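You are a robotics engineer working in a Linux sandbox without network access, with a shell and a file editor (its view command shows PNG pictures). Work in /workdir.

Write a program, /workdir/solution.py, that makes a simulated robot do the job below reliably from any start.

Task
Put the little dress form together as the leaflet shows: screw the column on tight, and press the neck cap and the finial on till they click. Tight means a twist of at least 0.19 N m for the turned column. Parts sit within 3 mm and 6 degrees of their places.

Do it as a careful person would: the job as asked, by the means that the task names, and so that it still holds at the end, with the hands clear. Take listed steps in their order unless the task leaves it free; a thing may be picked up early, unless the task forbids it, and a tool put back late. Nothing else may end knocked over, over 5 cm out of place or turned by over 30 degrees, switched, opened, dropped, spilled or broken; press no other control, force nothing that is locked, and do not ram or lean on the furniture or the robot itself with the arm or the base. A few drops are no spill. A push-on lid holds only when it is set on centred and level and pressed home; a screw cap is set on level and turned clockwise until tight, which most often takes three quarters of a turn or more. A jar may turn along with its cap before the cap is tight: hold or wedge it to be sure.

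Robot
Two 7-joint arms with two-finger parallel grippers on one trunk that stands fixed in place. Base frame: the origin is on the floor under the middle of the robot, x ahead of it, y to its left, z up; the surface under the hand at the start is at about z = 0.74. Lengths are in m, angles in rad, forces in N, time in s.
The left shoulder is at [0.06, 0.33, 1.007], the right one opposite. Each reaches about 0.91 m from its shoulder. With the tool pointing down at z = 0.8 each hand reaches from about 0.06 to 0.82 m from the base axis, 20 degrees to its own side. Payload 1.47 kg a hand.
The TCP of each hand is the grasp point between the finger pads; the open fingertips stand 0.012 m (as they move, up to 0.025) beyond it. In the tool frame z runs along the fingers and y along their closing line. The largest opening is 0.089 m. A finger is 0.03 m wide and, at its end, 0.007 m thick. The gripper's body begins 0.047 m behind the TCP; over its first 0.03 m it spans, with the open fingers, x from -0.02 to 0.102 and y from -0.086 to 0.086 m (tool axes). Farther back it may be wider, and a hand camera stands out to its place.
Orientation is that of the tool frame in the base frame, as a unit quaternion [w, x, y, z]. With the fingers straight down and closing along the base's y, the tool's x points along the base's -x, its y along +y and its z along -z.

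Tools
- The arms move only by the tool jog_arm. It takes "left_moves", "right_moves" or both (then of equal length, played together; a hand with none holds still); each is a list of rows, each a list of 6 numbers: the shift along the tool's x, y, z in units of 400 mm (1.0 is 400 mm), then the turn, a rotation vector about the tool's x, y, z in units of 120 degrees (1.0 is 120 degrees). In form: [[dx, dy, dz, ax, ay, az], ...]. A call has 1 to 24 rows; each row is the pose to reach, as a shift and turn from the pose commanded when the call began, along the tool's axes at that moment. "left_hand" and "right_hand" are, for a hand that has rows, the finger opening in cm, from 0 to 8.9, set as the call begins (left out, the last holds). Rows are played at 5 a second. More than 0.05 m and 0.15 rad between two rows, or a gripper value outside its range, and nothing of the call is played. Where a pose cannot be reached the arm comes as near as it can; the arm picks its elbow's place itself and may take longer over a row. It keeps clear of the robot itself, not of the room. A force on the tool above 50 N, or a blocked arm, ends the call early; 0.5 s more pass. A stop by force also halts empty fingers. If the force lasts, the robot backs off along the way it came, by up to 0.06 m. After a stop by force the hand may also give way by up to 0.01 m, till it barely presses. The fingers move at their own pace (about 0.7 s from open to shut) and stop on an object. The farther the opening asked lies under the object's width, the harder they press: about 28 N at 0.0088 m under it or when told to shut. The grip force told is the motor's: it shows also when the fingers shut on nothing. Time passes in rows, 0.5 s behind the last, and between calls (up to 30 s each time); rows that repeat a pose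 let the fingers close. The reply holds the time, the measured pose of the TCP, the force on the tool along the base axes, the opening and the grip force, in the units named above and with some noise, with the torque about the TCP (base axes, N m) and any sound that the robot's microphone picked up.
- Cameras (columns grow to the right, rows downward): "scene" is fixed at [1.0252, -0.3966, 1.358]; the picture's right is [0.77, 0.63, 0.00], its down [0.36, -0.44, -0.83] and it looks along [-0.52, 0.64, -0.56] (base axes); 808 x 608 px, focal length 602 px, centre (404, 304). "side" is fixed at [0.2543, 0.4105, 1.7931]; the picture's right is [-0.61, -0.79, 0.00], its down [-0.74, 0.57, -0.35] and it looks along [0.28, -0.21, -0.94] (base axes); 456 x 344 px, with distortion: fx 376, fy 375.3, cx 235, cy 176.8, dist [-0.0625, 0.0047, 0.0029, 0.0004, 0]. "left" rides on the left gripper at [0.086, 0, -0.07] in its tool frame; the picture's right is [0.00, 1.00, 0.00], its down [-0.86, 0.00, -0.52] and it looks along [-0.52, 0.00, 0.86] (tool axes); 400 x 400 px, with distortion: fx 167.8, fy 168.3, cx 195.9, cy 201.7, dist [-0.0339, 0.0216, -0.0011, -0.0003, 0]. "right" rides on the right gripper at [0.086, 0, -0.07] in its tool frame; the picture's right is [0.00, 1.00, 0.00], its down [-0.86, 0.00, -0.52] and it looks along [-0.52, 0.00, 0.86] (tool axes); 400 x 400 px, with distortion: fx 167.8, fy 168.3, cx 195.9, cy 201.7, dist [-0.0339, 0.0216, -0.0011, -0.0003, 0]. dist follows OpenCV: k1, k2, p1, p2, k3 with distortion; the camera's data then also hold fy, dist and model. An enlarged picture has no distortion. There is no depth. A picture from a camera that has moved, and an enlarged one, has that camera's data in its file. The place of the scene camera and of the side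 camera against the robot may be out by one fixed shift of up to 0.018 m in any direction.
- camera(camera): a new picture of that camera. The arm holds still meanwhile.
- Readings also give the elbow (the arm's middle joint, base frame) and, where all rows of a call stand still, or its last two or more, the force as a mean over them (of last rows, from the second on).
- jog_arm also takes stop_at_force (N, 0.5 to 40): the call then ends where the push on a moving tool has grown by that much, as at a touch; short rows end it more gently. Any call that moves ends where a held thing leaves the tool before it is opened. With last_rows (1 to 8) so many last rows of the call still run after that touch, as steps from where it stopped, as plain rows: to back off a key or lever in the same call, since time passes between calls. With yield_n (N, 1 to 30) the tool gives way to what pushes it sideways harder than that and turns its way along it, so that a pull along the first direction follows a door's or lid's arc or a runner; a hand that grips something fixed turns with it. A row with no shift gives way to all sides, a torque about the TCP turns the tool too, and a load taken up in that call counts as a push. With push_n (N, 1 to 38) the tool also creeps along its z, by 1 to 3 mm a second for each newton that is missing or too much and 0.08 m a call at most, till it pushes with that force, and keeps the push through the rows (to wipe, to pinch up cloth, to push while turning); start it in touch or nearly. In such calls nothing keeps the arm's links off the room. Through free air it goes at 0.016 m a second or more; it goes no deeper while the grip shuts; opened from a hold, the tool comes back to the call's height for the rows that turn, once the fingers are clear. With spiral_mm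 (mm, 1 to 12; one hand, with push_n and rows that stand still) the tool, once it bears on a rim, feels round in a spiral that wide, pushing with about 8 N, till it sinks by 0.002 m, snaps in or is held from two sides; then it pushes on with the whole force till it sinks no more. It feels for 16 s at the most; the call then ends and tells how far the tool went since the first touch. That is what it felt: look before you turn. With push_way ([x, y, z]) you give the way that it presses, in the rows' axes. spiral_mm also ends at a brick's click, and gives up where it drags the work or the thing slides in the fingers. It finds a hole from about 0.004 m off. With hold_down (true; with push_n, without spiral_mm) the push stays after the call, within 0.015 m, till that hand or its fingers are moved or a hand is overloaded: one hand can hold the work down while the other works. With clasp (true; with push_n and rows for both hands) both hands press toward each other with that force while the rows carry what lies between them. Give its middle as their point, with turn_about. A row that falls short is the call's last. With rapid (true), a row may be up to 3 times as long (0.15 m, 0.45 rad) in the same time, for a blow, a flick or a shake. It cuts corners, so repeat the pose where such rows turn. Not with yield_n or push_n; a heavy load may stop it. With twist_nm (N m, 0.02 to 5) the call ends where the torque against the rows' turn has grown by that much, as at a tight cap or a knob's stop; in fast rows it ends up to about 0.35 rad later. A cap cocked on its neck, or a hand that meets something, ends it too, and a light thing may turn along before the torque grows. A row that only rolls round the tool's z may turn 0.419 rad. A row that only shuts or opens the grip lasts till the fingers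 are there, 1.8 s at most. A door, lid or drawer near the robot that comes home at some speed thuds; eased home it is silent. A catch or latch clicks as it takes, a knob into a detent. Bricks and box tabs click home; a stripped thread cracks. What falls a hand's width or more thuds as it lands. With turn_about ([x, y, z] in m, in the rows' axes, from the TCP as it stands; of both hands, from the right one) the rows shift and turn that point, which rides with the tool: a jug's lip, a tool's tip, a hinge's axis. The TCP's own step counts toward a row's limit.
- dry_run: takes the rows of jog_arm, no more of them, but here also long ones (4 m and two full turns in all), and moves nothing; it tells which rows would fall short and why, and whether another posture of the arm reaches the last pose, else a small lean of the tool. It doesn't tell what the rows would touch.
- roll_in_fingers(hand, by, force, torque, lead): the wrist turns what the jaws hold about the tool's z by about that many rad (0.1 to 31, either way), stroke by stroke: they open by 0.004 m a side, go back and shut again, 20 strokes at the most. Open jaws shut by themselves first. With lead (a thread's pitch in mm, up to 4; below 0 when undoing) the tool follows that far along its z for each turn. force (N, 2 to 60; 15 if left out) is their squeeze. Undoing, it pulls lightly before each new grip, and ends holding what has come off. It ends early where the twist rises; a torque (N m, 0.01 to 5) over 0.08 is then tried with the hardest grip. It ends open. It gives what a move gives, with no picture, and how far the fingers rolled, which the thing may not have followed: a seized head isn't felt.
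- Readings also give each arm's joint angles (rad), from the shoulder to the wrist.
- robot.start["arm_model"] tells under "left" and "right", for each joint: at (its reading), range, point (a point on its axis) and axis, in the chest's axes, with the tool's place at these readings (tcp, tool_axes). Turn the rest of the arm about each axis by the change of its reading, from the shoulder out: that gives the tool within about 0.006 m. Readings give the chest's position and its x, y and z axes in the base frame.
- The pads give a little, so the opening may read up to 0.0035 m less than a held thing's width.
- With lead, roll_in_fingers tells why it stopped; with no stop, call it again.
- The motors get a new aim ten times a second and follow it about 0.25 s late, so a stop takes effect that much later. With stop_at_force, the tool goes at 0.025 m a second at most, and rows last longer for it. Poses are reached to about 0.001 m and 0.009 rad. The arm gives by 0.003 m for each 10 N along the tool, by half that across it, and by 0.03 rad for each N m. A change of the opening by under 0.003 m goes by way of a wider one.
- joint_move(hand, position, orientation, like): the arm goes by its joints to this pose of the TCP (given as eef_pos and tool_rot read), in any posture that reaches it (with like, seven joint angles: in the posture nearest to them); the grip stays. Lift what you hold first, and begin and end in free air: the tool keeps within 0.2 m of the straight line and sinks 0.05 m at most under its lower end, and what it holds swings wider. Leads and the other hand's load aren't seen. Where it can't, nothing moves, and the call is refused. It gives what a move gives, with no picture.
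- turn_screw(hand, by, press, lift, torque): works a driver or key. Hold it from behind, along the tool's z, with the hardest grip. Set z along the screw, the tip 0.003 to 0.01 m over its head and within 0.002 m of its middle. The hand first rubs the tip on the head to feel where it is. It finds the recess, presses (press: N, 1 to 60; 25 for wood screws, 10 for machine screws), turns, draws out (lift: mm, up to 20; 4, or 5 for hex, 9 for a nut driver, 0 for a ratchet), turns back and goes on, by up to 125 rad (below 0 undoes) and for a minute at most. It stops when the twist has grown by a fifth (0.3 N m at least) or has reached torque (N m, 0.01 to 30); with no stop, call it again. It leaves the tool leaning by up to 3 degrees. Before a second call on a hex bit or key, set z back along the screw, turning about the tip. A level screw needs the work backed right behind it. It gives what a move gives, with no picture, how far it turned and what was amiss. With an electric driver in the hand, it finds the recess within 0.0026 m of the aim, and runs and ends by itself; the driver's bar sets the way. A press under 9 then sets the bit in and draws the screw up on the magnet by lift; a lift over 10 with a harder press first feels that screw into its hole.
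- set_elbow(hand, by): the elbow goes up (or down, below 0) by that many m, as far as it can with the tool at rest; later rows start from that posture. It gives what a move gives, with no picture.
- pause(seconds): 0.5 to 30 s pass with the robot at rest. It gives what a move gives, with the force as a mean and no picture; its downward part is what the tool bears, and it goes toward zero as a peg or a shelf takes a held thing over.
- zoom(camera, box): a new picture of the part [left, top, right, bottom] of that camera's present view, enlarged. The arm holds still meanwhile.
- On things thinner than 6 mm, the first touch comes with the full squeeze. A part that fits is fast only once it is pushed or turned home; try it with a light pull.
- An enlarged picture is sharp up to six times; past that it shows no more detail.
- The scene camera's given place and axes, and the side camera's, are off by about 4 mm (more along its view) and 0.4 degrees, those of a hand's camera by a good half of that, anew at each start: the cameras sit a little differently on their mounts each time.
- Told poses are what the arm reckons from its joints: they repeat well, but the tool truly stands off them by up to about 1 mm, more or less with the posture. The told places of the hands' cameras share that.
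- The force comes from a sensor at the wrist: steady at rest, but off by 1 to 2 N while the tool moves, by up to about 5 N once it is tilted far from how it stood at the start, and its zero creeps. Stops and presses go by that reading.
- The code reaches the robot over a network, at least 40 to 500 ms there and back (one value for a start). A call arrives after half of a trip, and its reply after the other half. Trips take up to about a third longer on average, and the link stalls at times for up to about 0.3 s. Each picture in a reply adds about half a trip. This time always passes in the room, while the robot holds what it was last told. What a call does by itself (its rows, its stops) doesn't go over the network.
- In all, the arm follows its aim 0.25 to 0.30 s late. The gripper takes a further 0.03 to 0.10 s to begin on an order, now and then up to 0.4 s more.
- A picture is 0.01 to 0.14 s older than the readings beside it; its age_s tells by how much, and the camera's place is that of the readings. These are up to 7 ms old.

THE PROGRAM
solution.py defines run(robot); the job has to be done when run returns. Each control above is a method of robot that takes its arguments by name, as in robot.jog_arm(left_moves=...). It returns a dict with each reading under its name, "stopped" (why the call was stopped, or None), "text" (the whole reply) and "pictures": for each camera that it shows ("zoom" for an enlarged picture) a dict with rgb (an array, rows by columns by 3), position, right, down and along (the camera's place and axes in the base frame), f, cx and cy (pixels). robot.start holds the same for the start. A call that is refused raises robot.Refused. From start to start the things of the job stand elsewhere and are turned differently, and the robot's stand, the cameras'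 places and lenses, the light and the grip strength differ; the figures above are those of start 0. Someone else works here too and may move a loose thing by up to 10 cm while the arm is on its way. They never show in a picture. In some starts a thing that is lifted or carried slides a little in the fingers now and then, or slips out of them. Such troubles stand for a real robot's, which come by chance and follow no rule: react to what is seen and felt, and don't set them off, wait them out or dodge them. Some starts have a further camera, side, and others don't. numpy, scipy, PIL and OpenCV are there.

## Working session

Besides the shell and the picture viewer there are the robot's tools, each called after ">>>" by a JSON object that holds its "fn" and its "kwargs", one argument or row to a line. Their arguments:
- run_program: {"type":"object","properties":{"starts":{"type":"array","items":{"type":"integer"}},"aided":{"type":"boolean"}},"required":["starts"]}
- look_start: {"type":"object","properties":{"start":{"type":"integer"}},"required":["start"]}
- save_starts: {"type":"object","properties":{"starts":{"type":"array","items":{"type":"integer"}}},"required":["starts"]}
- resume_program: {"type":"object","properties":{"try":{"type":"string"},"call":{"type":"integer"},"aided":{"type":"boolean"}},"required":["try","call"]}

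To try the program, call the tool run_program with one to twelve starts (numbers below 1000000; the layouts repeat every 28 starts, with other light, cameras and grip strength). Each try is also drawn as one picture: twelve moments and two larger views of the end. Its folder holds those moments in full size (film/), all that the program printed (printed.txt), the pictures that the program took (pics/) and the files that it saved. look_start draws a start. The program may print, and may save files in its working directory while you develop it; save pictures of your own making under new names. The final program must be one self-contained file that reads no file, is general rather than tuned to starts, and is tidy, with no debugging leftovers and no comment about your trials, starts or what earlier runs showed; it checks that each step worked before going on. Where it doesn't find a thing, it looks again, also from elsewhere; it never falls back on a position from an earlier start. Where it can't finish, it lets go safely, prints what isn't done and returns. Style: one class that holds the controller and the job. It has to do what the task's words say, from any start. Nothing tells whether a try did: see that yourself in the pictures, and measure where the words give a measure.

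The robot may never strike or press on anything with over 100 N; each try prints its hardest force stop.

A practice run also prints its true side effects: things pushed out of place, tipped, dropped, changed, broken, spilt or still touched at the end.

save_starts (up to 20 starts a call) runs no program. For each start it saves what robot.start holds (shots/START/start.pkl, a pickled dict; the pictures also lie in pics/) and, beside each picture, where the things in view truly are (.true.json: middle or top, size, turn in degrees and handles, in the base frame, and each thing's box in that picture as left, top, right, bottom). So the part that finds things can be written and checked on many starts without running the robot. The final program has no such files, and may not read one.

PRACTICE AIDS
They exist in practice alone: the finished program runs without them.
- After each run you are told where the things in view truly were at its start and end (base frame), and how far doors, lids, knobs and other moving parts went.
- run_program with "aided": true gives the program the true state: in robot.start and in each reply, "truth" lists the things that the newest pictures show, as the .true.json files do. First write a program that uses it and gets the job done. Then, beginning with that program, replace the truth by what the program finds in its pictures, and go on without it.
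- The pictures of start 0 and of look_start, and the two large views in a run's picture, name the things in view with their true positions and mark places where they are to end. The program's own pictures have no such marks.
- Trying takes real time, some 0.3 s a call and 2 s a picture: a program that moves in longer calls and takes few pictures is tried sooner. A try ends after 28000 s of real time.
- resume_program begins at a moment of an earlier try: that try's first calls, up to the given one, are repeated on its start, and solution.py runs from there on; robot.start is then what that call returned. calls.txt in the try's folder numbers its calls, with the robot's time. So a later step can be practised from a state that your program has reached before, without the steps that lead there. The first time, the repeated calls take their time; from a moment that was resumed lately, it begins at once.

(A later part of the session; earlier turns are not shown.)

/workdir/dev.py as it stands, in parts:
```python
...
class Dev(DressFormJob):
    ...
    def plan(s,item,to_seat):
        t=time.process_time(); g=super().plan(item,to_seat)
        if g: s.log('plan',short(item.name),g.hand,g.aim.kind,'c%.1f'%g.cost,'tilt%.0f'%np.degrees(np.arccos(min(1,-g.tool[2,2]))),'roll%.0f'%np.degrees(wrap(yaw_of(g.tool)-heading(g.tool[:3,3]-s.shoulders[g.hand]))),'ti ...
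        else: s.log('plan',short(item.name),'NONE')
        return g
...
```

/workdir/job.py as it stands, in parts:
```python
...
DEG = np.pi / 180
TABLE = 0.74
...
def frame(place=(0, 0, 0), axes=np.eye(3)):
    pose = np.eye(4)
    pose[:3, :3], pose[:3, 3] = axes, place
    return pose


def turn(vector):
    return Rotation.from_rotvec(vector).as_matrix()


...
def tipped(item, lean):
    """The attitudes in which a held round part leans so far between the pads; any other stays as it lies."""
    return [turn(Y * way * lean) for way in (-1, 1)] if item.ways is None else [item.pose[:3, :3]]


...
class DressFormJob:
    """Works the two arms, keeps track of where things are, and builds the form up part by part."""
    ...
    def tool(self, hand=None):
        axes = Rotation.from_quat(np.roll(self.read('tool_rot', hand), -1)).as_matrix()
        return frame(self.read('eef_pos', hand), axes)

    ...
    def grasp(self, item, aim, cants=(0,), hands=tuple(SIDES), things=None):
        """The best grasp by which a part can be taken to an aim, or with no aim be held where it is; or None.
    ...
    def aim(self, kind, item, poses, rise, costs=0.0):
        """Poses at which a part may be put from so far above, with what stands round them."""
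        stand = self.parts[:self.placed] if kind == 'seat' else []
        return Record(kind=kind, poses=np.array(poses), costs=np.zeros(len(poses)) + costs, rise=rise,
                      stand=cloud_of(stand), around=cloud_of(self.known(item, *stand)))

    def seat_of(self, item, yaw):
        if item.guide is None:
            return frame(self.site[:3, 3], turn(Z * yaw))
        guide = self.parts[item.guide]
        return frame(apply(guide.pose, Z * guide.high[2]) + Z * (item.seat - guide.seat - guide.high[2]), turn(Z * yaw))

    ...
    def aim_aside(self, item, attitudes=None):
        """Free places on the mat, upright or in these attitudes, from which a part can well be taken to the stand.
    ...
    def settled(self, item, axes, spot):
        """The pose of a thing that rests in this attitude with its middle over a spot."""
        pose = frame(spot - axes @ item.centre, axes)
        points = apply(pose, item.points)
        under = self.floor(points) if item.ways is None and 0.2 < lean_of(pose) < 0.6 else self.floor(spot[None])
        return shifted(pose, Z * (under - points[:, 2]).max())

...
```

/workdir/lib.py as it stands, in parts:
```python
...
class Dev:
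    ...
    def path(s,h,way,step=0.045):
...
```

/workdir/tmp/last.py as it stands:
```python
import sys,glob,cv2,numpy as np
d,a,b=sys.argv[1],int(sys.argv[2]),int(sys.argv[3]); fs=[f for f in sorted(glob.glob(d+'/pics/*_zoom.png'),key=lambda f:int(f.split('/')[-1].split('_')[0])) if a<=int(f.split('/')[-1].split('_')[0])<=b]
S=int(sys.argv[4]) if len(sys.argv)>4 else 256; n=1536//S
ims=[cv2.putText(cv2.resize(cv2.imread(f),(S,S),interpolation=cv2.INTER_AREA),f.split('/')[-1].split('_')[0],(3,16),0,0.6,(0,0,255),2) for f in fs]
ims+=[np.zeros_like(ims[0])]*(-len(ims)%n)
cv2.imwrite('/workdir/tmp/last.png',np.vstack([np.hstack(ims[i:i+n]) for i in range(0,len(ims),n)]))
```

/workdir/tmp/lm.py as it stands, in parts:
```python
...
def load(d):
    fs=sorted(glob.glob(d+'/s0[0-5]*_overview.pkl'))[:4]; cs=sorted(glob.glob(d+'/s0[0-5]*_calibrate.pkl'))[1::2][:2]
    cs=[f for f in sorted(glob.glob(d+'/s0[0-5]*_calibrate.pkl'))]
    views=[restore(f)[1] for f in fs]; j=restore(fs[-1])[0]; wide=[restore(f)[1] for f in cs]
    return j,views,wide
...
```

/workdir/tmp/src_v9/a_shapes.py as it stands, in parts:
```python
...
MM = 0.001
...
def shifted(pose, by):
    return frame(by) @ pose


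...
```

>>> {"fn": "run_program", "kwargs": {
  "starts": [112,113,114,115,116,117,118,119,120,121,122,123]
}}

```text
start 112: the program ran to its end; ended at 1137 s after 636 calls; force stops 0; side effects: none; picture: runs/034_start112/film.png
truly, at the start (base frame, m): studded foot middle [0.681, 0.013, 0.761], turned 43.0 degrees; cross foot middle [0.438, 0.033, 0.751], turned -139.0 degrees; brass rosette middle [0.65, 0.372, 0.751], turned -21.0 degrees; steel pole middle [0.609, 0.341, 0.794], turned -92.0 degrees; brass sleeve middle [0.473, 0.124, 0.751], turned 74.0 degrees; linen torso middle [0.596, -0.116, 0.823], turned 106.0 degrees; turned column middle [0.487, 0.437, 0.766], turned 79.0 degrees; neck cap middle [0.717, -0.109, 0.75], turned -139.0 degrees; brass finial middle [0.526, 0.024, 0.755], turned 125.0 degrees; stand parts board middle [0.544, 0.278, 0.755], turned -92.0 degrees; torso board middle [0.538, -0.185, 0.75], turned -106.0 degrees; leaflet middle [0.826, 0.339, 0.873], turned -78.0 degrees
truly, at the end (base frame, m): studded foot middle [0.641, 0.124, 0.761], turned 60.0 degrees; cross foot middle [0.641, 0.124, 0.751], turned 150.0 degrees; brass rosette middle [0.641, 0.124, 0.767], turned -135.0 degrees; steel pole middle [0.642, 0.124, 0.846], turned -113.0 degrees; brass sleeve middle [0.642, 0.124, 0.835], turned 79.0 degrees; linen torso middle [0.641, 0.125, 0.921], turned -120.0 degrees; turned column middle [0.641, 0.124, 0.798], turned 56.0 degrees; neck cap middle [0.68, -0.041, 0.751], turned 161.0 degrees; brass finial middle [0.526, 0.024, 0.755], turned 125.0 degrees
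Setback: the brass rosette slipped out of the fingers.
Setback: the turned column slipped out of the fingers.
Setback: the turned column is not where it was seen.
Setback: the turned column slipped out of the fingers.
Setback: the linen torso slipped out of the fingers.
Setback: the linen torso was in the way of the studded foot.
Setback: the neck cap slipped out of the fingers.
Setback: there is no way to take the neck cap.
Setback: there is no way to take the neck cap.
Setback: there is no way to take the neck cap.
Setback: there is no way to take the neck cap.
Not done: neck cap, brass finial.

start 113: the program ran to its end; ended at 750 s after 422 calls; force stops 0; side effects: none; picture: runs/034_start113/film.png
truly, at the start (base frame, m): studded foot middle [0.452, -0.054, 0.761], turned 25.0 degrees; cross foot middle [0.642, -0.062, 0.751], turned 177.0 degrees; brass rosette middle [0.565, 0.023, 0.744], turned -131.0 degrees; steel pole middle [0.655, 0.347, 0.794], turned -96.0 degrees; brass sleeve middle [0.568, 0.12, 0.751], turned -89.0 degrees; linen torso middle [0.684, 0.011, 0.815], turned -76.0 degrees; turned column middle [0.411, 0.043, 0.766], turned 62.0 degrees; neck cap middle [0.567, -0.346, 0.75], turned -97.0 degrees; brass finial middle [0.503, 0.03, 0.755], turned 28.0 degrees; stand parts board middle [0.586, 0.287, 0.755], turned -96.0 degrees; torso board middle [0.559, -0.213, 0.75], turned -91.0 degrees
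truly, at the end (base frame, m): studded foot middle [0.479, -0.086, 0.761], turned -107.0 degrees; cross foot middle [0.479, -0.086, 0.751], turned 165.0 degrees; brass rosette middle [0.479, -0.086, 0.767], turned -119.0 degrees; steel pole middle [0.48, -0.086, 0.846], turned -147.0 degrees; brass sleeve middle [0.48, -0.086, 0.835], turned -116.0 degrees; linen torso middle [0.48, -0.085, 0.921], turned -107.0 degrees; turned column middle [0.479, -0.086, 0.798], turned 30.0 degrees; neck cap middle [0.48, -0.086, 0.996], turned -72.0 degrees; brass finial middle [0.48, -0.086, 1.014], turned 34.0 degrees
The dress form is together.

start 114: the program ran to its end; ended at 924 s after 467 calls; force stops 0; side effects: none; picture: runs/034_start114/film.png
truly, at the start (base frame, m): studded foot middle [0.481, -0.235, 0.761], turned -100.0 degrees; cross foot middle [0.507, 0.195, 0.759], turned -110.0 degrees; brass rosette middle [0.609, -0.09, 0.744], turned -138.0 degrees; steel pole middle [0.671, 0.163, 0.794], turned -121.0 degrees; brass sleeve middle [0.751, -0.022, 0.751], turned -35.0 degrees; linen torso middle [0.742, -0.186, 0.815], turned -106.0 degrees; turned column middle [0.497, -0.087, 0.766], turned -85.0 degrees; neck cap middle [0.576, -0.276, 0.758], turned 98.0 degrees; brass finial middle [0.749, -0.372, 0.755], turned 136.0 degrees; torso board middle [0.606, -0.338, 0.75], turned -92.0 degrees; stand parts board middle [0.584, 0.137, 0.755], turned -121.0 degrees
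truly, at the end (base frame, m): studded foot middle [0.531, -0.029, 0.761], turned -166.0 degrees; cross foot middle [0.531, -0.029, 0.751], turned 105.0 degrees; brass rosette middle [0.53, -0.029, 0.767], turned 164.0 degrees; steel pole middle [0.531, -0.029, 0.846], turned -133.0 degrees; brass sleeve middle [0.531, -0.029, 0.835], turned -23.0 degrees; linen torso middle [0.531, -0.029, 0.921], turned -165.0 degrees; turned column middle [0.531, -0.029, 0.798], turned -87.0 degrees; neck cap middle [0.532, -0.029, 0.996], turned 131.0 degrees; brass finial middle [0.532, -0.029, 1.014], turned 177.0 degrees
Setback: the fingers did not close on the brass rosette as they should.
Setback: the brass rosette is not where it was seen.
The dress form is together.

start 115: the program ran to its end; ended at 741 s after 443 calls; force stops 0; side effects: none; picture: runs/034_start115/film.png
truly, at the start (base frame, m): studded foot middle [0.516, -0.068, 0.761], turned 25.0 degrees; cross foot middle [0.57, 0.042, 0.751], turned -164.0 degrees; brass rosette middle [0.684, 0.021, 0.744], turned -63.0 degrees; steel pole middle [0.691, 0.271, 0.794], turned -90.0 degrees; brass sleeve middle [0.729, 0.378, 0.751], turned -128.0 degrees; linen torso middle [0.595, -0.424, 0.815], turned -117.0 degrees; turned column middle [0.457, 0.112, 0.766], turned 57.0 degrees; neck cap middle [0.589, -0.15, 0.75], turned 119.0 degrees; brass finial middle [0.526, -0.332, 0.755], turned 99.0 degrees; stand parts board middle [0.628, 0.206, 0.755], turned -90.0 degrees; torso board middle [0.62, -0.255, 0.75], turned -90.0 degrees; leaflet middle [0.889, 0.275, 0.873], turned -92.0 degrees
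truly, at the end (base frame, m): studded foot middle [0.562, 0.004, 0.761], turned 28.0 degrees; cross foot middle [0.562, 0.004, 0.751], turned 120.0 degrees; brass rosette middle [0.562, 0.004, 0.767], turned -85.0 degrees; steel pole middle [0.562, 0.004, 0.846], turned -114.0 degrees; brass sleeve middle [0.562, 0.004, 0.835], turned -168.0 degrees; linen torso middle [0.562, 0.005, 0.921], turned -153.0 degrees; turned column middle [0.562, 0.004, 0.798], turned 27.0 degrees; neck cap middle [0.562, 0.005, 0.996], turned 65.0 degrees; brass finial middle [0.562, 0.005, 1.014], turned 127.0 degrees
The dress form is together.

start 116: the program ran to its end; ended at 997 s after 504 calls; force stops 0; side effects: none; picture: runs/034_start116/film.png
truly, at the start (base frame, m): studded foot middle [0.636, 0.062, 0.761], turned 68.0 degrees; cross foot middle [0.698, 0.229, 0.758], turned 86.0 degrees; brass rosette middle [0.629, 0.374, 0.751], turned -51.0 degrees; steel pole middle [0.679, 0.341, 0.794], turned -84.0 degrees; brass sleeve middle [0.474, 0.241, 0.751], turned 88.0 degrees; linen torso middle [0.622, -0.374, 0.815], turned 116.0 degrees; turned column middle [0.634, 0.261, 0.774], turned -168.0 degrees; neck cap middle [0.723, -0.217, 0.75], turned -40.0 degrees; brass finial middle [0.641, -0.086, 0.755], turned -80.0 degrees; torso board middle [0.62, -0.205, 0.75], turned -90.0 degrees; stand parts board middle [0.624, 0.268, 0.755], turned -84.0 degrees
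truly, at the end (base frame, m): studded foot middle [0.542, 0.04, 0.761], turned -152.0 degrees; cross foot middle [0.542, 0.04, 0.751], turned -60.0 degrees; brass rosette middle [0.542, 0.04, 0.767], turned -161.0 degrees; steel pole middle [0.542, 0.041, 0.846], turned -115.0 degrees; brass sleeve middle [0.542, 0.041, 0.835], turned 63.0 degrees; linen torso middle [0.542, 0.042, 0.921], turned -153.0 degrees; turned column middle [0.542, 0.04, 0.798], turned 146.0 degrees; neck cap middle [0.542, 0.041, 0.996], turned 1.0 degrees; brass finial middle [0.542, 0.041, 1.014], turned -58.0 degrees
Setback: the studded foot slipped out of the fingers.
Setback: the studded foot slipped out of the fingers.
Setback: the brass finial slipped out of the fingers.
The dress form is together.

start 117: the program ran to its end; ended at 754 s after 446 calls; force stops 0; side effects: none; picture: runs/034_start117/film.png
truly, at the start (base frame, m): studded foot middle [0.801, 0.021, 0.761], turned -176.0 degrees; cross foot middle [0.568, 0.271, 0.759], turned -41.0 degrees; brass rosette middle [0.501, 0.063, 0.744], turned 75.0 degrees; steel pole middle [0.684, 0.35, 0.794], turned -90.0 degrees; brass sleeve middle [0.685, 0.437, 0.751], turned 72.0 degrees; linen torso middle [0.625, 0.067, 0.815], turned 44.0 degrees; turned column middle [0.466, 0.313, 0.766], turned 106.0 degrees; neck cap middle [0.749, -0.184, 0.75], turned -88.0 degrees; brass finial middle [0.529, -0.102, 0.755], turned 172.0 degrees; stand parts board middle [0.622, 0.284, 0.755], turned -90.0 degrees; torso board middle [0.592, -0.188, 0.75], turned -84.0 degrees
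truly, at the end (base frame, m): studded foot middle [0.575, 0.019, 0.761], turned -168.0 degrees; cross foot middle [0.575, 0.019, 0.751], turned -75.0 degrees; brass rosette middle [0.574, 0.018, 0.767], turned 70.0 degrees; steel pole middle [0.575, 0.018, 0.846], turned -123.0 degrees; brass sleeve middle [0.575, 0.018, 0.835], turned 34.0 degrees; linen torso middle [0.575, 0.018, 0.921], turned 13.0 degrees; turned column middle [0.575, 0.019, 0.798], turned 58.0 degrees; neck cap middle [0.575, 0.019, 0.996], turned -73.0 degrees; brass finial middle [0.575, 0.019, 1.014], turned -179.0 degrees
The dress form is together.

start 118: the program ran to its end; ended at 1038 s after 695 calls; force stops 0; side effects: none; picture: runs/034_start118/film.png
truly, at the start (base frame, m): studded foot middle [0.645, -0.113, 0.761], turned -88.0 degrees; cross foot middle [0.543, -0.075, 0.751], turned -172.0 degrees; brass rosette middle [0.662, 0.258, 0.744], turned 165.0 degrees; steel pole middle [0.66, 0.177, 0.794], turned -91.0 degrees; brass sleeve middle [0.59, -0.135, 0.751], turned 75.0 degrees; linen torso middle [0.517, -0.187, 0.815], turned 108.0 degrees; turned column middle [0.579, 0.21, 0.774], turned -125.0 degrees; neck cap middle [0.685, -0.448, 0.75], turned 0.0 degrees; brass finial middle [0.696, -0.166, 0.755], turned 136.0 degrees; stand parts board middle [0.597, 0.112, 0.755], turned -91.0 degrees; torso board middle [0.595, -0.378, 0.75], turned -86.0 degrees
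truly, at the end (base frame, m): studded foot middle [0.537, -0.051, 0.761], turned -138.0 degrees; cross foot middle [0.537, -0.051, 0.751], turned -46.0 degrees; brass rosette middle [0.537, -0.05, 0.767], turned 145.0 degrees; steel pole middle [0.537, -0.051, 0.846], turned -125.0 degrees; brass sleeve middle [0.537, -0.051, 0.835], turned 90.0 degrees; linen torso middle [0.537, -0.051, 0.921], turned 42.0 degrees; turned column middle [0.537, -0.051, 0.798], turned -179.0 degrees; neck cap middle [0.537, -0.05, 0.996], turned 19.0 degrees; brass finial middle [0.537, -0.05, 1.014], turned 153.0 degrees
Setback: the brass sleeve is not where it was seen.
Setback: the linen torso slipped out of the fingers.
The dress form is together.

start 119: the program ran to its end; ended at 761 s after 457 calls; force stops 0; side effects: none; picture: runs/034_start119/film.png
truly, at the start (base frame, m): studded foot middle [0.734, 0.031, 0.761], turned -9.0 degrees; cross foot middle [0.513, 0.373, 0.751], turned 38.0 degrees; brass rosette middle [0.659, -0.049, 0.744], turned -63.0 degrees; steel pole middle [0.674, 0.333, 0.794], turned -88.0 degrees; brass sleeve middle [0.459, 0.15, 0.751], turned 81.0 degrees; linen torso middle [0.503, 0.08, 0.815], turned -158.0 degrees; turned column middle [0.598, 0.252, 0.774], turned 89.0 degrees; neck cap middle [0.603, 0.008, 0.75], turned -19.0 degrees; brass finial middle [0.603, -0.166, 0.763], turned -39.0 degrees; torso board middle [0.612, -0.19, 0.75], turned -101.0 degrees; stand parts board middle [0.615, 0.265, 0.755], turned -88.0 degrees
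truly, at the end (base frame, m): studded foot middle [0.514, 0.05, 0.761], turned 44.0 degrees; cross foot middle [0.514, 0.05, 0.751], turned -45.0 degrees; brass rosette middle [0.513, 0.05, 0.767], turned -62.0 degrees; steel pole middle [0.514, 0.05, 0.846], turned -120.0 degrees; brass sleeve middle [0.514, 0.05, 0.835], turned 77.0 degrees; linen torso middle [0.515, 0.051, 0.921], turned -135.0 degrees; turned column middle [0.514, 0.05, 0.798], turned 52.0 degrees; neck cap middle [0.515, 0.05, 0.996], turned 51.0 degrees; brass finial middle [0.515, 0.05, 1.014], turned -8.0 degrees
Setback: the brass sleeve is not where it was seen.
The dress form is together.

start 120: the program ran to its end; ended at 805 s after 471 calls; force stops 0; side effects: none; picture: runs/034_start120/film.png
truly, at the start (base frame, m): studded foot middle [0.562, -0.095, 0.761], turned 137.0 degrees; cross foot middle [0.544, 0.204, 0.756], turned 73.0 degrees; brass rosette middle [0.695, 0.299, 0.744], turned -171.0 degrees; steel pole middle [0.722, 0.231, 0.794], turned -90.0 degrees; brass sleeve middle [0.669, -0.011, 0.751], turned 42.0 degrees; linen torso middle [0.5, -0.221, 0.769], turned -97.0 degrees; turned column middle [0.723, 0.003, 0.766], turned -173.0 degrees; neck cap middle [0.757, -0.289, 0.75], turned 92.0 degrees; brass finial middle [0.567, -0.3, 0.755], turned 69.0 degrees; stand parts board middle [0.66, 0.165, 0.755], turned -90.0 degrees; torso board middle [0.67, -0.305, 0.75], turned -90.0 degrees
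truly, at the end (base frame, m): studded foot middle [0.562, -0.096, 0.761], turned 136.0 degrees; cross foot middle [0.563, -0.096, 0.751], turned 46.0 degrees; brass rosette middle [0.563, -0.096, 0.767], turned -115.0 degrees; steel pole middle [0.563, -0.096, 0.846], turned -137.0 degrees; brass sleeve middle [0.563, -0.096, 0.835], turned 21.0 degrees; linen torso middle [0.563, -0.096, 0.921], turned -45.0 degrees; turned column middle [0.562, -0.096, 0.798], turned 155.0 degrees; neck cap middle [0.563, -0.096, 0.996], turned 117.0 degrees; brass finial middle [0.563, -0.096, 1.014], turned 132.0 degrees
Setback: the brass rosette slipped out of the fingers.
Setback: the brass finial slipped out of the fingers.
The dress form is together.

start 121: the program ran to its end; ended at 693 s after 413 calls; force stops 0; side effects: none; picture: runs/034_start121/film.png
truly, at the start (base frame, m): studded foot middle [0.569, -0.149, 0.761], turned 10.0 degrees; cross foot middle [0.429, 0.135, 0.756], turned 58.0 degrees; brass rosette middle [0.5, 0.013, 0.744], turned -104.0 degrees; steel pole middle [0.622, 0.231, 0.794], turned -90.0 degrees; brass sleeve middle [0.633, 0.017, 0.751], turned -50.0 degrees; linen torso middle [0.698, -0.047, 0.815], turned 4.0 degrees; turned column middle [0.675, 0.314, 0.766], turned 155.0 degrees; neck cap middle [0.61, -0.088, 0.75], turned -82.0 degrees; brass finial middle [0.516, -0.257, 0.763], turned 180.0 degrees; stand parts board middle [0.56, 0.165, 0.755], turned -90.0 degrees; torso board middle [0.531, -0.318, 0.75], turned -121.0 degrees
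truly, at the end (base frame, m): studded foot middle [0.487, -0.107, 0.761], turned 30.0 degrees; cross foot middle [0.487, -0.108, 0.751], turned -60.0 degrees; brass rosette middle [0.487, -0.107, 0.767], turned -114.0 degrees; steel pole middle [0.487, -0.108, 0.846], turned -120.0 degrees; brass sleeve middle [0.487, -0.108, 0.835], turned -6.0 degrees; linen torso middle [0.488, -0.109, 0.921], turned 30.0 degrees; turned column middle [0.487, -0.107, 0.798], turned 92.0 degrees; neck cap middle [0.488, -0.108, 0.996], turned -52.0 degrees; brass finial middle [0.488, -0.108, 1.014], turned -160.0 degrees
The dress form is together.

start 122: the program ran to its end; ended at 688 s after 413 calls; force stops 0; side effects: none; picture: runs/034_start122/film.png
truly, at the start (base frame, m): studded foot middle [0.519, -0.05, 0.761], turned -9.0 degrees; cross foot middle [0.723, -0.191, 0.751], turned -179.0 degrees; brass rosette middle [0.466, -0.151, 0.744], turned 88.0 degrees; steel pole middle [0.595, 0.223, 0.794], turned -62.0 degrees; brass sleeve middle [0.754, 0.116, 0.751], turned -4.0 degrees; linen torso middle [0.657, -0.277, 0.823], turned -142.0 degrees; turned column middle [0.452, 0.064, 0.753], turned -61.0 degrees; neck cap middle [0.482, -0.224, 0.75], turned 151.0 degrees; brass finial middle [0.519, -0.291, 0.755], turned 60.0 degrees; stand parts board middle [0.571, 0.136, 0.755], turned -62.0 degrees; torso board middle [0.621, -0.338, 0.75], turned -89.0 degrees
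truly, at the end (base frame, m): studded foot middle [0.575, -0.068, 0.761], turned -122.0 degrees; cross foot middle [0.575, -0.068, 0.751], turned 150.0 degrees; brass rosette middle [0.575, -0.069, 0.767], turned 107.0 degrees; steel pole middle [0.576, -0.068, 0.846], turned -92.0 degrees; brass sleeve middle [0.576, -0.068, 0.835], turned -26.0 degrees; linen torso middle [0.575, -0.067, 0.921], turned -122.0 degrees; turned column middle [0.575, -0.068, 0.798], turned -61.0 degrees; neck cap middle [0.576, -0.067, 0.996], turned 174.0 degrees; brass finial middle [0.576, -0.067, 1.014], turned 78.0 degrees
The dress form is together.

start 123: the program ran to its end; ended at 699 s after 431 calls; force stops 0; side effects: none; picture: runs/034_start123/film.png
truly, at the start (base frame, m): studded foot middle [0.465, -0.085, 0.761], turned 100.0 degrees; cross foot middle [0.595, 0.044, 0.751], turned 25.0 degrees; brass rosette middle [0.432, 0.303, 0.744], turned 43.0 degrees; steel pole middle [0.658, 0.29, 0.794], turned -97.0 degrees; brass sleeve middle [0.685, 0.217, 0.759], turned -136.0 degrees; linen torso middle [0.681, -0.378, 0.815], turned -54.0 degrees; turned column middle [0.591, 0.251, 0.774], turned -42.0 degrees; neck cap middle [0.646, -0.049, 0.75], turned 51.0 degrees; brass finial middle [0.472, -0.366, 0.755], turned -134.0 degrees; torso board middle [0.57, -0.255, 0.75], turned -90.0 degrees; stand parts board middle [0.589, 0.231, 0.755], turned -97.0 degrees
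truly, at the end (base frame, m): studded foot middle [0.472, 0.036, 0.761], turned -154.0 degrees; cross foot middle [0.472, 0.036, 0.751], turned -61.0 degrees; brass rosette middle [0.472, 0.035, 0.767], turned 21.0 degrees; steel pole middle [0.473, 0.036, 0.846], turned -127.0 degrees; brass sleeve middle [0.473, 0.035, 0.835], turned -158.0 degrees; linen torso middle [0.473, 0.036, 0.921], turned 26.0 degrees; turned column middle [0.472, 0.036, 0.798], turned -90.0 degrees; neck cap middle [0.473, 0.036, 0.996], turned 64.0 degrees; brass finial middle [0.473, 0.036, 1.014], turned 30.0 degrees
Setback: the brass finial is not where it was seen.
The dress form is together.
```

```bash
cd /workdir && cmp solution.py tmp/final_v9.py && echo same; python tmp/last.py runs/034_start112 600 900 256; ls runs/034_start112/pics | grep zoom.png | awk -F_ '$1>560{printf "%s ",$1}'
```

```text
same
562 568 572 577 580 583 593 603 607 611 619 622 626 630 634 637 640 648 651 654 663 666 669 672 675 683 686 688 
```

View /workdir/runs/034_start112/film.png

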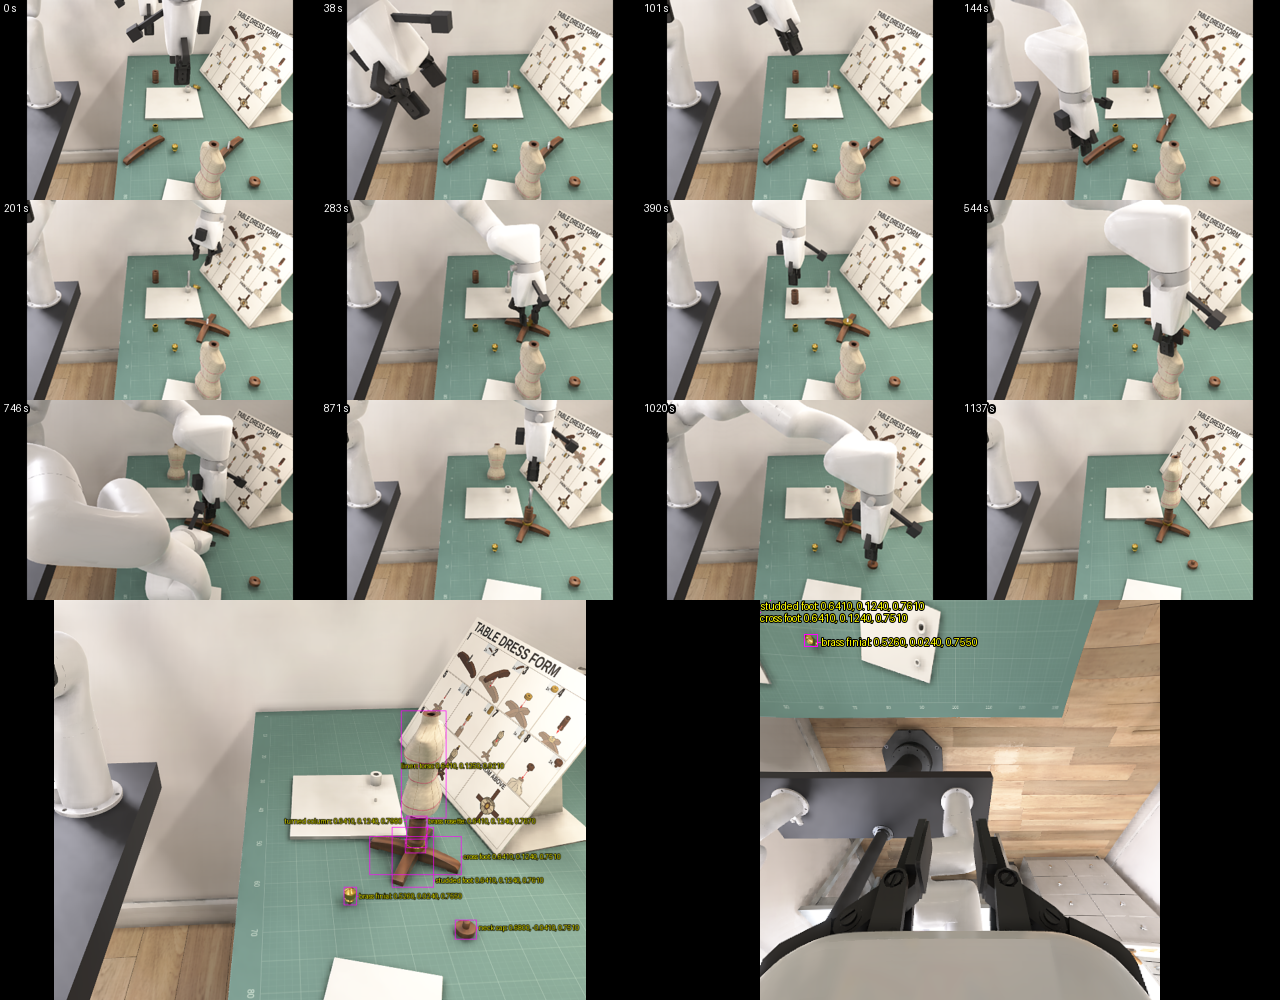

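```bash
cd /workdir && export OMP_NUM_THREADS=1 OPENBLAS_NUM_THREADS=1 && cat tmp/plan0.py | head -30; sed -n 340,457p src/b_vision.py; cat > tmp/c112.py <<'EOF'
import sys; sys.path.insert(0,'/workdir'); sys.path.insert(0,'/workdir/tmp')
from dev import *
j=DressFormJob(Record(start=pickle.load(open('/workdir/shots/0/start.pkl','rb')))); j.resting=lambda h:True
j.table=np.array([[0.41,-0.65],[1.1,0.56]]); j.site=frame((0.641,0.124,TABLE),turn(Z*60*DEG))
for p in j.parts[:7]: p.pose=j.seat_of(p,60*DEG+np.pi/2*(p is j.parts[1])); j.placed+=1
j.parts[8].pose=frame((0.526,0.024,TABLE))
j.boards[0].pose=frame((0.544,0.278,TABLE),turn(Z*-92*DEG)); j.boards[1].pose=frame((0.538,-0.185,TABLE),turn(Z*-106*DEG))
j.leaflet.pose=frame((0.826,0.339,TABLE),turn(Z*-78*DEG))
it=j.parts[7]
if __name__=='__main__':
  for rest in (180,176,170,46,90):
    it.pose=j.settled(it,turn(X*rest*DEG),np.array([0.68,-0.041,TABLE]))
    t=time.time(); g=j.plan(it,True); print(rest,None if g is None else (g.hand,g.aim.kind,round(g.cost,1),round(np.degrees(np.arccos(-g.tool[2,2])))),round(time.time()-t))
EOF
python tmp/c112.py
```

```text
# ---------------------------------------------------------------- arms

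SIDES = {'left': 1, 'right': -1}
REACH = 0.632        # from shoulder to wrist
ELBOW = 0.11         # how far the arm stands out round its elbow
LIFT = 25 * MM       # how far a part is lifted before it is carried
HOVER = 12 * MM      # how far over its mouth a part is lined up
STANDOFF = 40 * MM   # how far back the hand waits before it goes round a part
SLACK = 14 * MM      # how much wider than a part the fingers open
AMPLE = 30 * MM      # room beyond which more is of no use
TIGHT = 0.23         # the twist aimed at for the column, in N m
CANTS = np.array([-28, -14, 14, 28]) * DEG


def aimed(place, yaw, lean=(0, 0)):
    """A tool pose: fingers down and camera toward yaw, then leant about a level axis."""
    return frame(place, turn((*lean[:2], 0)) @ turn(Z * yaw) @ np.diag([1, -1, -1]))


def yaw_of(tools):
    x, z = tools[..., :3, 0], tools[..., :3, 2]
    return heading(x + z * x[..., 2:] / np.maximum(1 - z[..., 2:], 1e-6))


def backed(tool, by):
    return shifted(tool, -by * tool[:3, 2])


def wrist_of(tools, shoulder):
    place, z = tools[..., :3, 3], tools[..., :3, 2]
    out = (place - shoulder) * (1, 1, 0)
    return place - 0.247 * z - 0.076 * unit(out - z * (out * z).sum(-1, keepdims=True))


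def elbow_of(wrist, shoulder):
    """Where the elbow is when it stands as high as it can."""
    span, line = length(wrist - shoulder)[..., None], unit(wrist - shoulder)
    along = np.clip((span ** 2 + 0.298 ** 2 - 0.351 ** 2) / (2 * span), -0.298, 0.298)
    return shoulder + along * line + np.sqrt(0.298 ** 2 - along ** 2) * unit(Z - line * line[..., 2:])


def reckon(arm, angles):
    """Where an arm's model puts the tool at these joint angles."""
    pose = frame()
    for angle, at, point, axis in zip(angles, arm['at'], arm['point'], arm['axis']):
        pose = pose @ turned(frame(), np.multiply(axis, angle - at), np.array(point))
    return pose @ frame(arm['tcp'], np.transpose(arm['tool_axes']))


def rolled_over(angles):
    return abs(angles[4]) > np.pi / 2


def bent_back(angles):
    """Whether the forearm has rolled over with the wrist bent the wrong way, where it soon meets its limit."""
    return rolled_over(angles) and angles[5] < 0


def plain_posture(arm, tool, near):
    """The joint angles for a tool pose at which the upper arm is not rolled, and so the elbow is up."""
    def miss(angles):
        change = inverse(tool) @ reckon(arm, angles)
        return np.r_[change[:3, 3], 0.3 * turn_of(change), angles[2]]

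    facing = heading(tool[:3, 3] - arm['point'][0]) * arm['axis'][0][2]
    half = np.copysign(np.pi, near[4])
    wrist = near[4:] * (1, -1, 1) + (-half, 0, half) if bent_back(near) else near[4:]
    return least_squares(miss, np.r_[facing, 0, 0, near[3], wrist]).x


def off_line(points, start, end):
    share = np.clip((points - start) @ (end - start) / length(end - start) ** 2, 0, 1)
    return length(points - start - share[..., None] * (end - start))


def strain(tools, shoulder, leave=0):
    """How awkward tool poses are for the arm; without end beyond its limits, which a leave of 1 draws wider."""
    tilt = np.arccos(np.clip(-tools[..., 2, 2], -1, 1))
    roll = abs(wrap(yaw_of(tools) - heading(tools[..., :3, 3] - shoulder)))
    stretch = length(wrist_of(tools, shoulder) - shoulder)
    camera_low = np.maximum(-tools[..., 2, 0], 0)
    cost = 0.6 * tilt + 1.2 * tilt ** 2 + 2 * camera_low ** 2 + 0.06 * roll ** 2
    cost += 0.4 * ramp(stretch, REACH - 0.03, REACH)
    within = (stretch < REACH + 6 * MM * leave) & (stretch > 0.2) & (tilt < (61 + 7 * leave) * DEG)
    return np.where(within & (roll < 2.7 - 0.5 * tilt + 0.15 * leave), cost, np.inf)


def between(start, goal, step):
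    """Tool poses from one stance to another; a stance is place, lean and yaw."""
    change = goal - start
    count = int(max(length(change[:3]) / step, (length(change[3:5]) + abs(change[5])) / 0.135)) + 1
    return [aimed(stance[:3], stance[5], stance[3:5]) for stance in np.linspace(start, goal, count + 1)[1:]]


def crowding(room, leave=0):
    """What it costs to work with so little room."""
    return np.where(room < (3 - 4 * leave) * MM, np.inf, np.maximum(1.5 - room / (10 * MM), 0) ** 2)


def distance_to(model, poses, points):
    """How near a model comes to the points in any of these poses."""
    least = AMPLE
    for back in inverse(np.array(poses)):
        local = apply(back, points)
        local = local[((local > model.low - least) & (local < model.high + least)).all(1)]
        least = outside(model, local).min(initial=least)
        if least <= 0:
            break
    return least


def cloud_of(things):
    return np.vstack([np.empty((0, 3)), *(apply(item.pose, item.cloud) for item in things)])


# The frame in which a foot that lies on its side is gripped, and its grips there.
180 ('right', 'mat', np.float64(6.3), 60) 1
176 ('right', 'mat', np.float64(5.7), 56) 1
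170 ('right', 'mat', np.float64(4.4), 58) 1
46 ('right', 'seat', np.float64(2.6), 8) 0
90 ('right', 'seat', np.float64(4.9), 30) 0cat: tmp/plan0.py: No such file or directory
```

View /workdir/tmp/last.png

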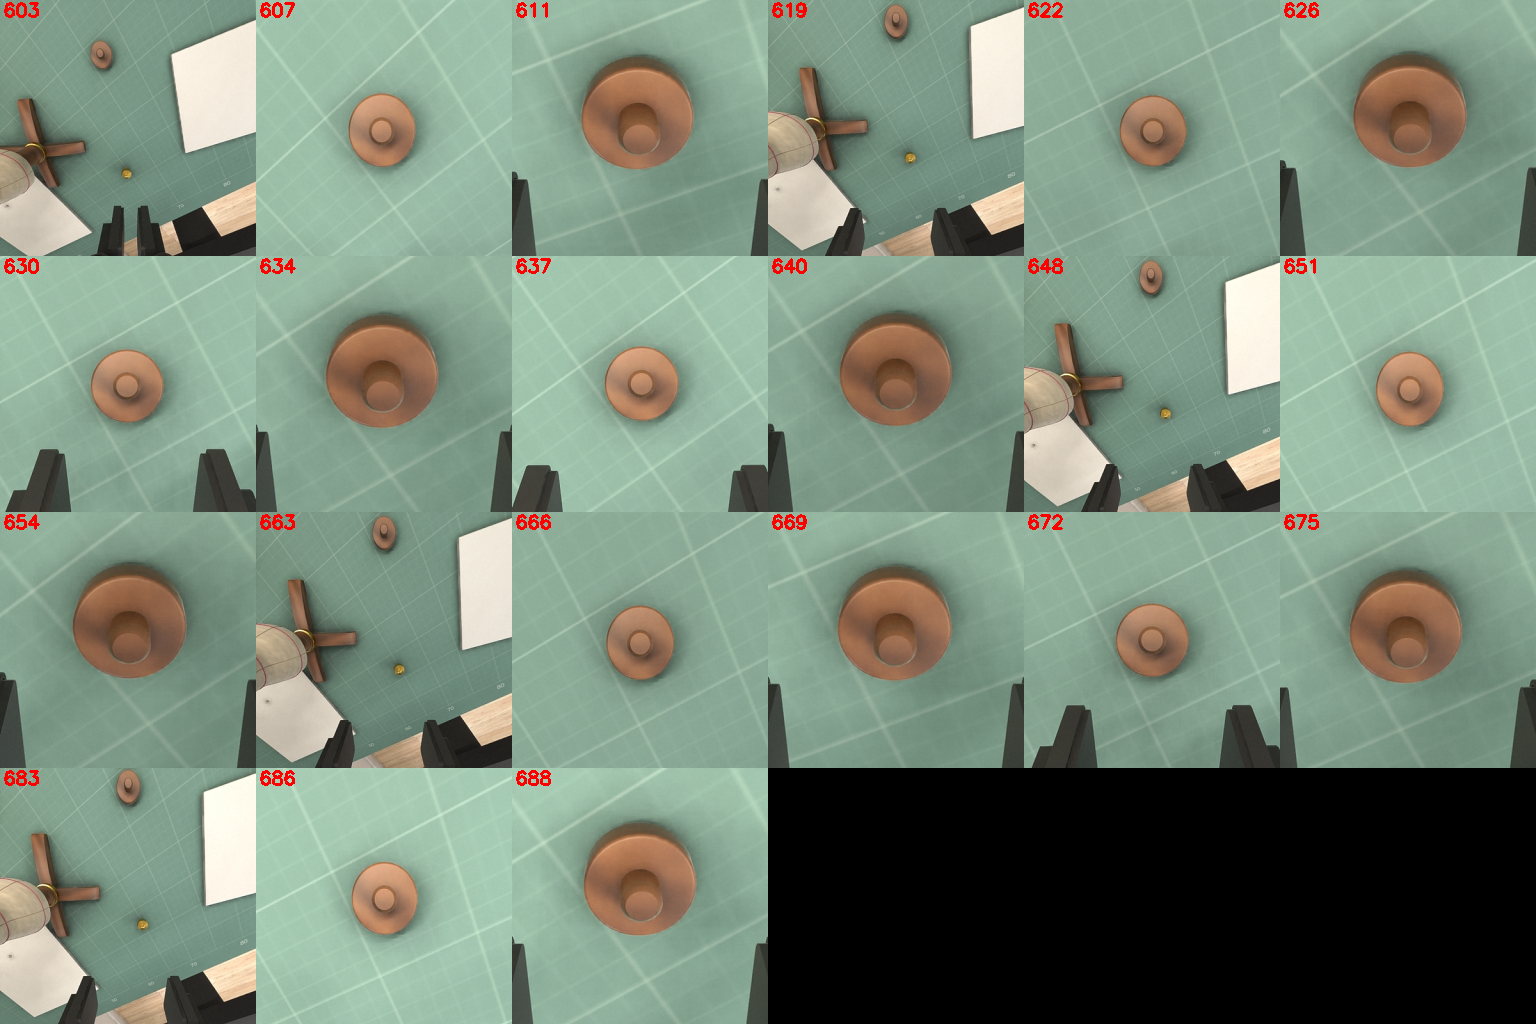

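```bash
cd /workdir && export OMP_NUM_THREADS=1 OPENBLAS_NUM_THREADS=1 && cat > tmp/c112b.py <<'EOF'
from c112 import *
for lean in (90,96,102,108):
  for dz in (0,-0.6,-1.2):
    out=[]
    for spot in ((0.68,-0.041),(0.48,-0.05),(0.75,-0.3),(0.47,0.42),(0.8,0.0)):
        it.pose=shifted(j.settled(it,turn(X*np.pi),np.array([*spot,TABLE])),Z*dz*MM)
        g=j.grasp(it,j.aim_aside(it,tipped(it,lean*DEG))); out.append('NONE' if g is None else '%s c%.1f t%.0f'%(g.hand[0],g.cost,np.degrees(np.arccos(-g.tool[2,2]))))
    print(lean,dz,out,flush=True)
EOF
cd tmp && python c112b.py; sed -n 274,331p ../src/a_shapes.py
```

```text
90 0 ['r c6.3 t60', 'r c6.4 t60', 'r c6.8 t60', 'l c6.2 t60', 'r c6.6 t60']
90 -0.6 ['r c7.2 t52', 'r c7.3 t52', 'r c7.7 t52', 'l c6.9 t52', 'r c7.5 t52']
90 -1.2 ['NONE', 'NONE', 'NONE', 'NONE', 'NONE']
96 0 ['r c5.8 t60', 'r c5.8 t60', 'r c6.2 t60', 'l c5.7 t52', 'r c6.0 t60']
96 -0.6 ['r c6.3 t52', 'r c6.3 t52', 'r c6.7 t52', 'l c6.1 t52', 'r c6.5 t52']
96 -1.2 ['r c8.2 t38', 'r c8.0 t38', 'r c8.6 t38', 'l c8.1 t38', 'r c8.5 t38']
102 0 ['r c5.3 t52', 'r c5.4 t52', 'r c5.8 t52', 'l c5.4 t52', 'r c5.6 t52']
102 -0.6 ['r c5.7 t52', 'r c5.7 t52', 'r c6.1 t52', 'l c5.7 t52', 'r c5.9 t52']
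102 -1.2 ['r c7.0 t38', 'r c7.0 t38', 'r c7.4 t38', 'l c6.7 t38', 'r c7.2 t38']
108 0 ['r c4.9 t52', 'r c5.0 t52', 'r c5.4 t52', 'l c5.1 t45', 'r c5.2 t52']
108 -0.6 ['r c5.3 t52', 'r c5.3 t52', 'r c5.7 t52', 'l c5.4 t45', 'r c5.5 t52']
108 -1.2 ['r c6.2 t38', 'r c6.3 t38', 'r c6.7 t38', 'l c6.0 t38', 'r c6.5 t38']


def finger_reach(width):
    """How far the fingertips stand beyond the TCP at this opening."""
    return 0.055 * np.cos(np.arcsin((width / 2 - 0.00894) / 0.055)) - 0.03004


@lru_cache(None)
def make_fingers(width):
    gap, tip = width / 2 / MM + 0.05, finger_reach(width) / MM
    angle = np.linspace(0, np.pi / 2, 5)
    pieces = []
    for side, (half, corner, inner, outer, back) in product((-1, 1), FINGER):
        end = np.c_[half - corner + corner * np.cos(angle), tip - back - corner + corner * np.sin(angle)]
        pieces.append(piece('black', [(hand * x, side * (gap + y), z) for x, z in [*end, (half, tip - 42)]
                                      for hand in (-1, 1) for y in (inner, outer)]))
    return thing('fingers', pieces)


@lru_cache(None)
def make_hand(width):
    """The gripper with its camera and wrist, in the tool frame, drawn a little large."""
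    gap, tip = width / 2 / MM, finger_reach(width) / MM
    ends = [(16, tip - 3), (13.5, tip), (16, tip - 42)]
    links = [(0, tip - 38), (17, tip - 28), (51, tip - 60), (51, tip - 80), (0, tip - 80)]
    pieces, edges = [], []
    for side in (-1, 1):
        pieces += [piece('black', [(s * x, side * (gap + y), z) for x, z in ends for s in (-1, 1) for y in (0, 7)]),
                   block('black', (-8, 8), (side * gap, side * (gap + 14)), (tip - 42, tip - 7)),
                   piece('black', [(x, side * (gap + y), z) for y, z in links for x in (-15, 15)])]
        edges += [(x, side * (gap + y), tip) for x in np.linspace(-9, 9, 5) for y in (0, 7)]
    lens = [(71, -76), (92, -63), (108, -86), (87, -100)]
    pieces += [piece('white', [*product((-22, 28), (-52, 52), [-47]), *product((-38, 38), (-52, 52), (-100, -150))]),
               block('black', (-58, -30), (-22, 22), (-119, -78)),
               piece('black', [(x, y, z) for x, z in lens for y in (-14, 14)]),
               piece('black', [(x, y, z) for x, z in [(75, -78), (90, -98), (35, -130), (30, -105)]
                               for y in (-14, 14)]),
               piece('white', [ring(50, z)[::5] for z in (-150, -290)])]
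    hand = thing('hand', pieces)
    hand.points = np.vstack([hand.points, np.array(edges) * MM])
    return hand


@lru_cache(None)
def make_body(width):
    """The gripper as a thing to keep clear of; with no width, the space that it takes as it rolls, camera aside."""
    whirl = thing('hand', [lathe('white', (52, -290), (70, -150), (72, -36), (36, 25))])
    return skinned(posed(make_hand(width), None) if width else whirl)


@lru_cache(None)
def make_forearm():
    ball = unit(np.array([way for way in product((-1.0, 0, 1), repeat=3) if any(way)])) * 60
    return skinned(thing('forearm', [piece('white', [ball, ball + 351 * Z])]))


def make_arm(tool, width, wrist, elbow):
    return [posed(make_body(width), tool), posed(make_forearm(), frame(wrist, turn(swing(Z, elbow - wrist))))]
```

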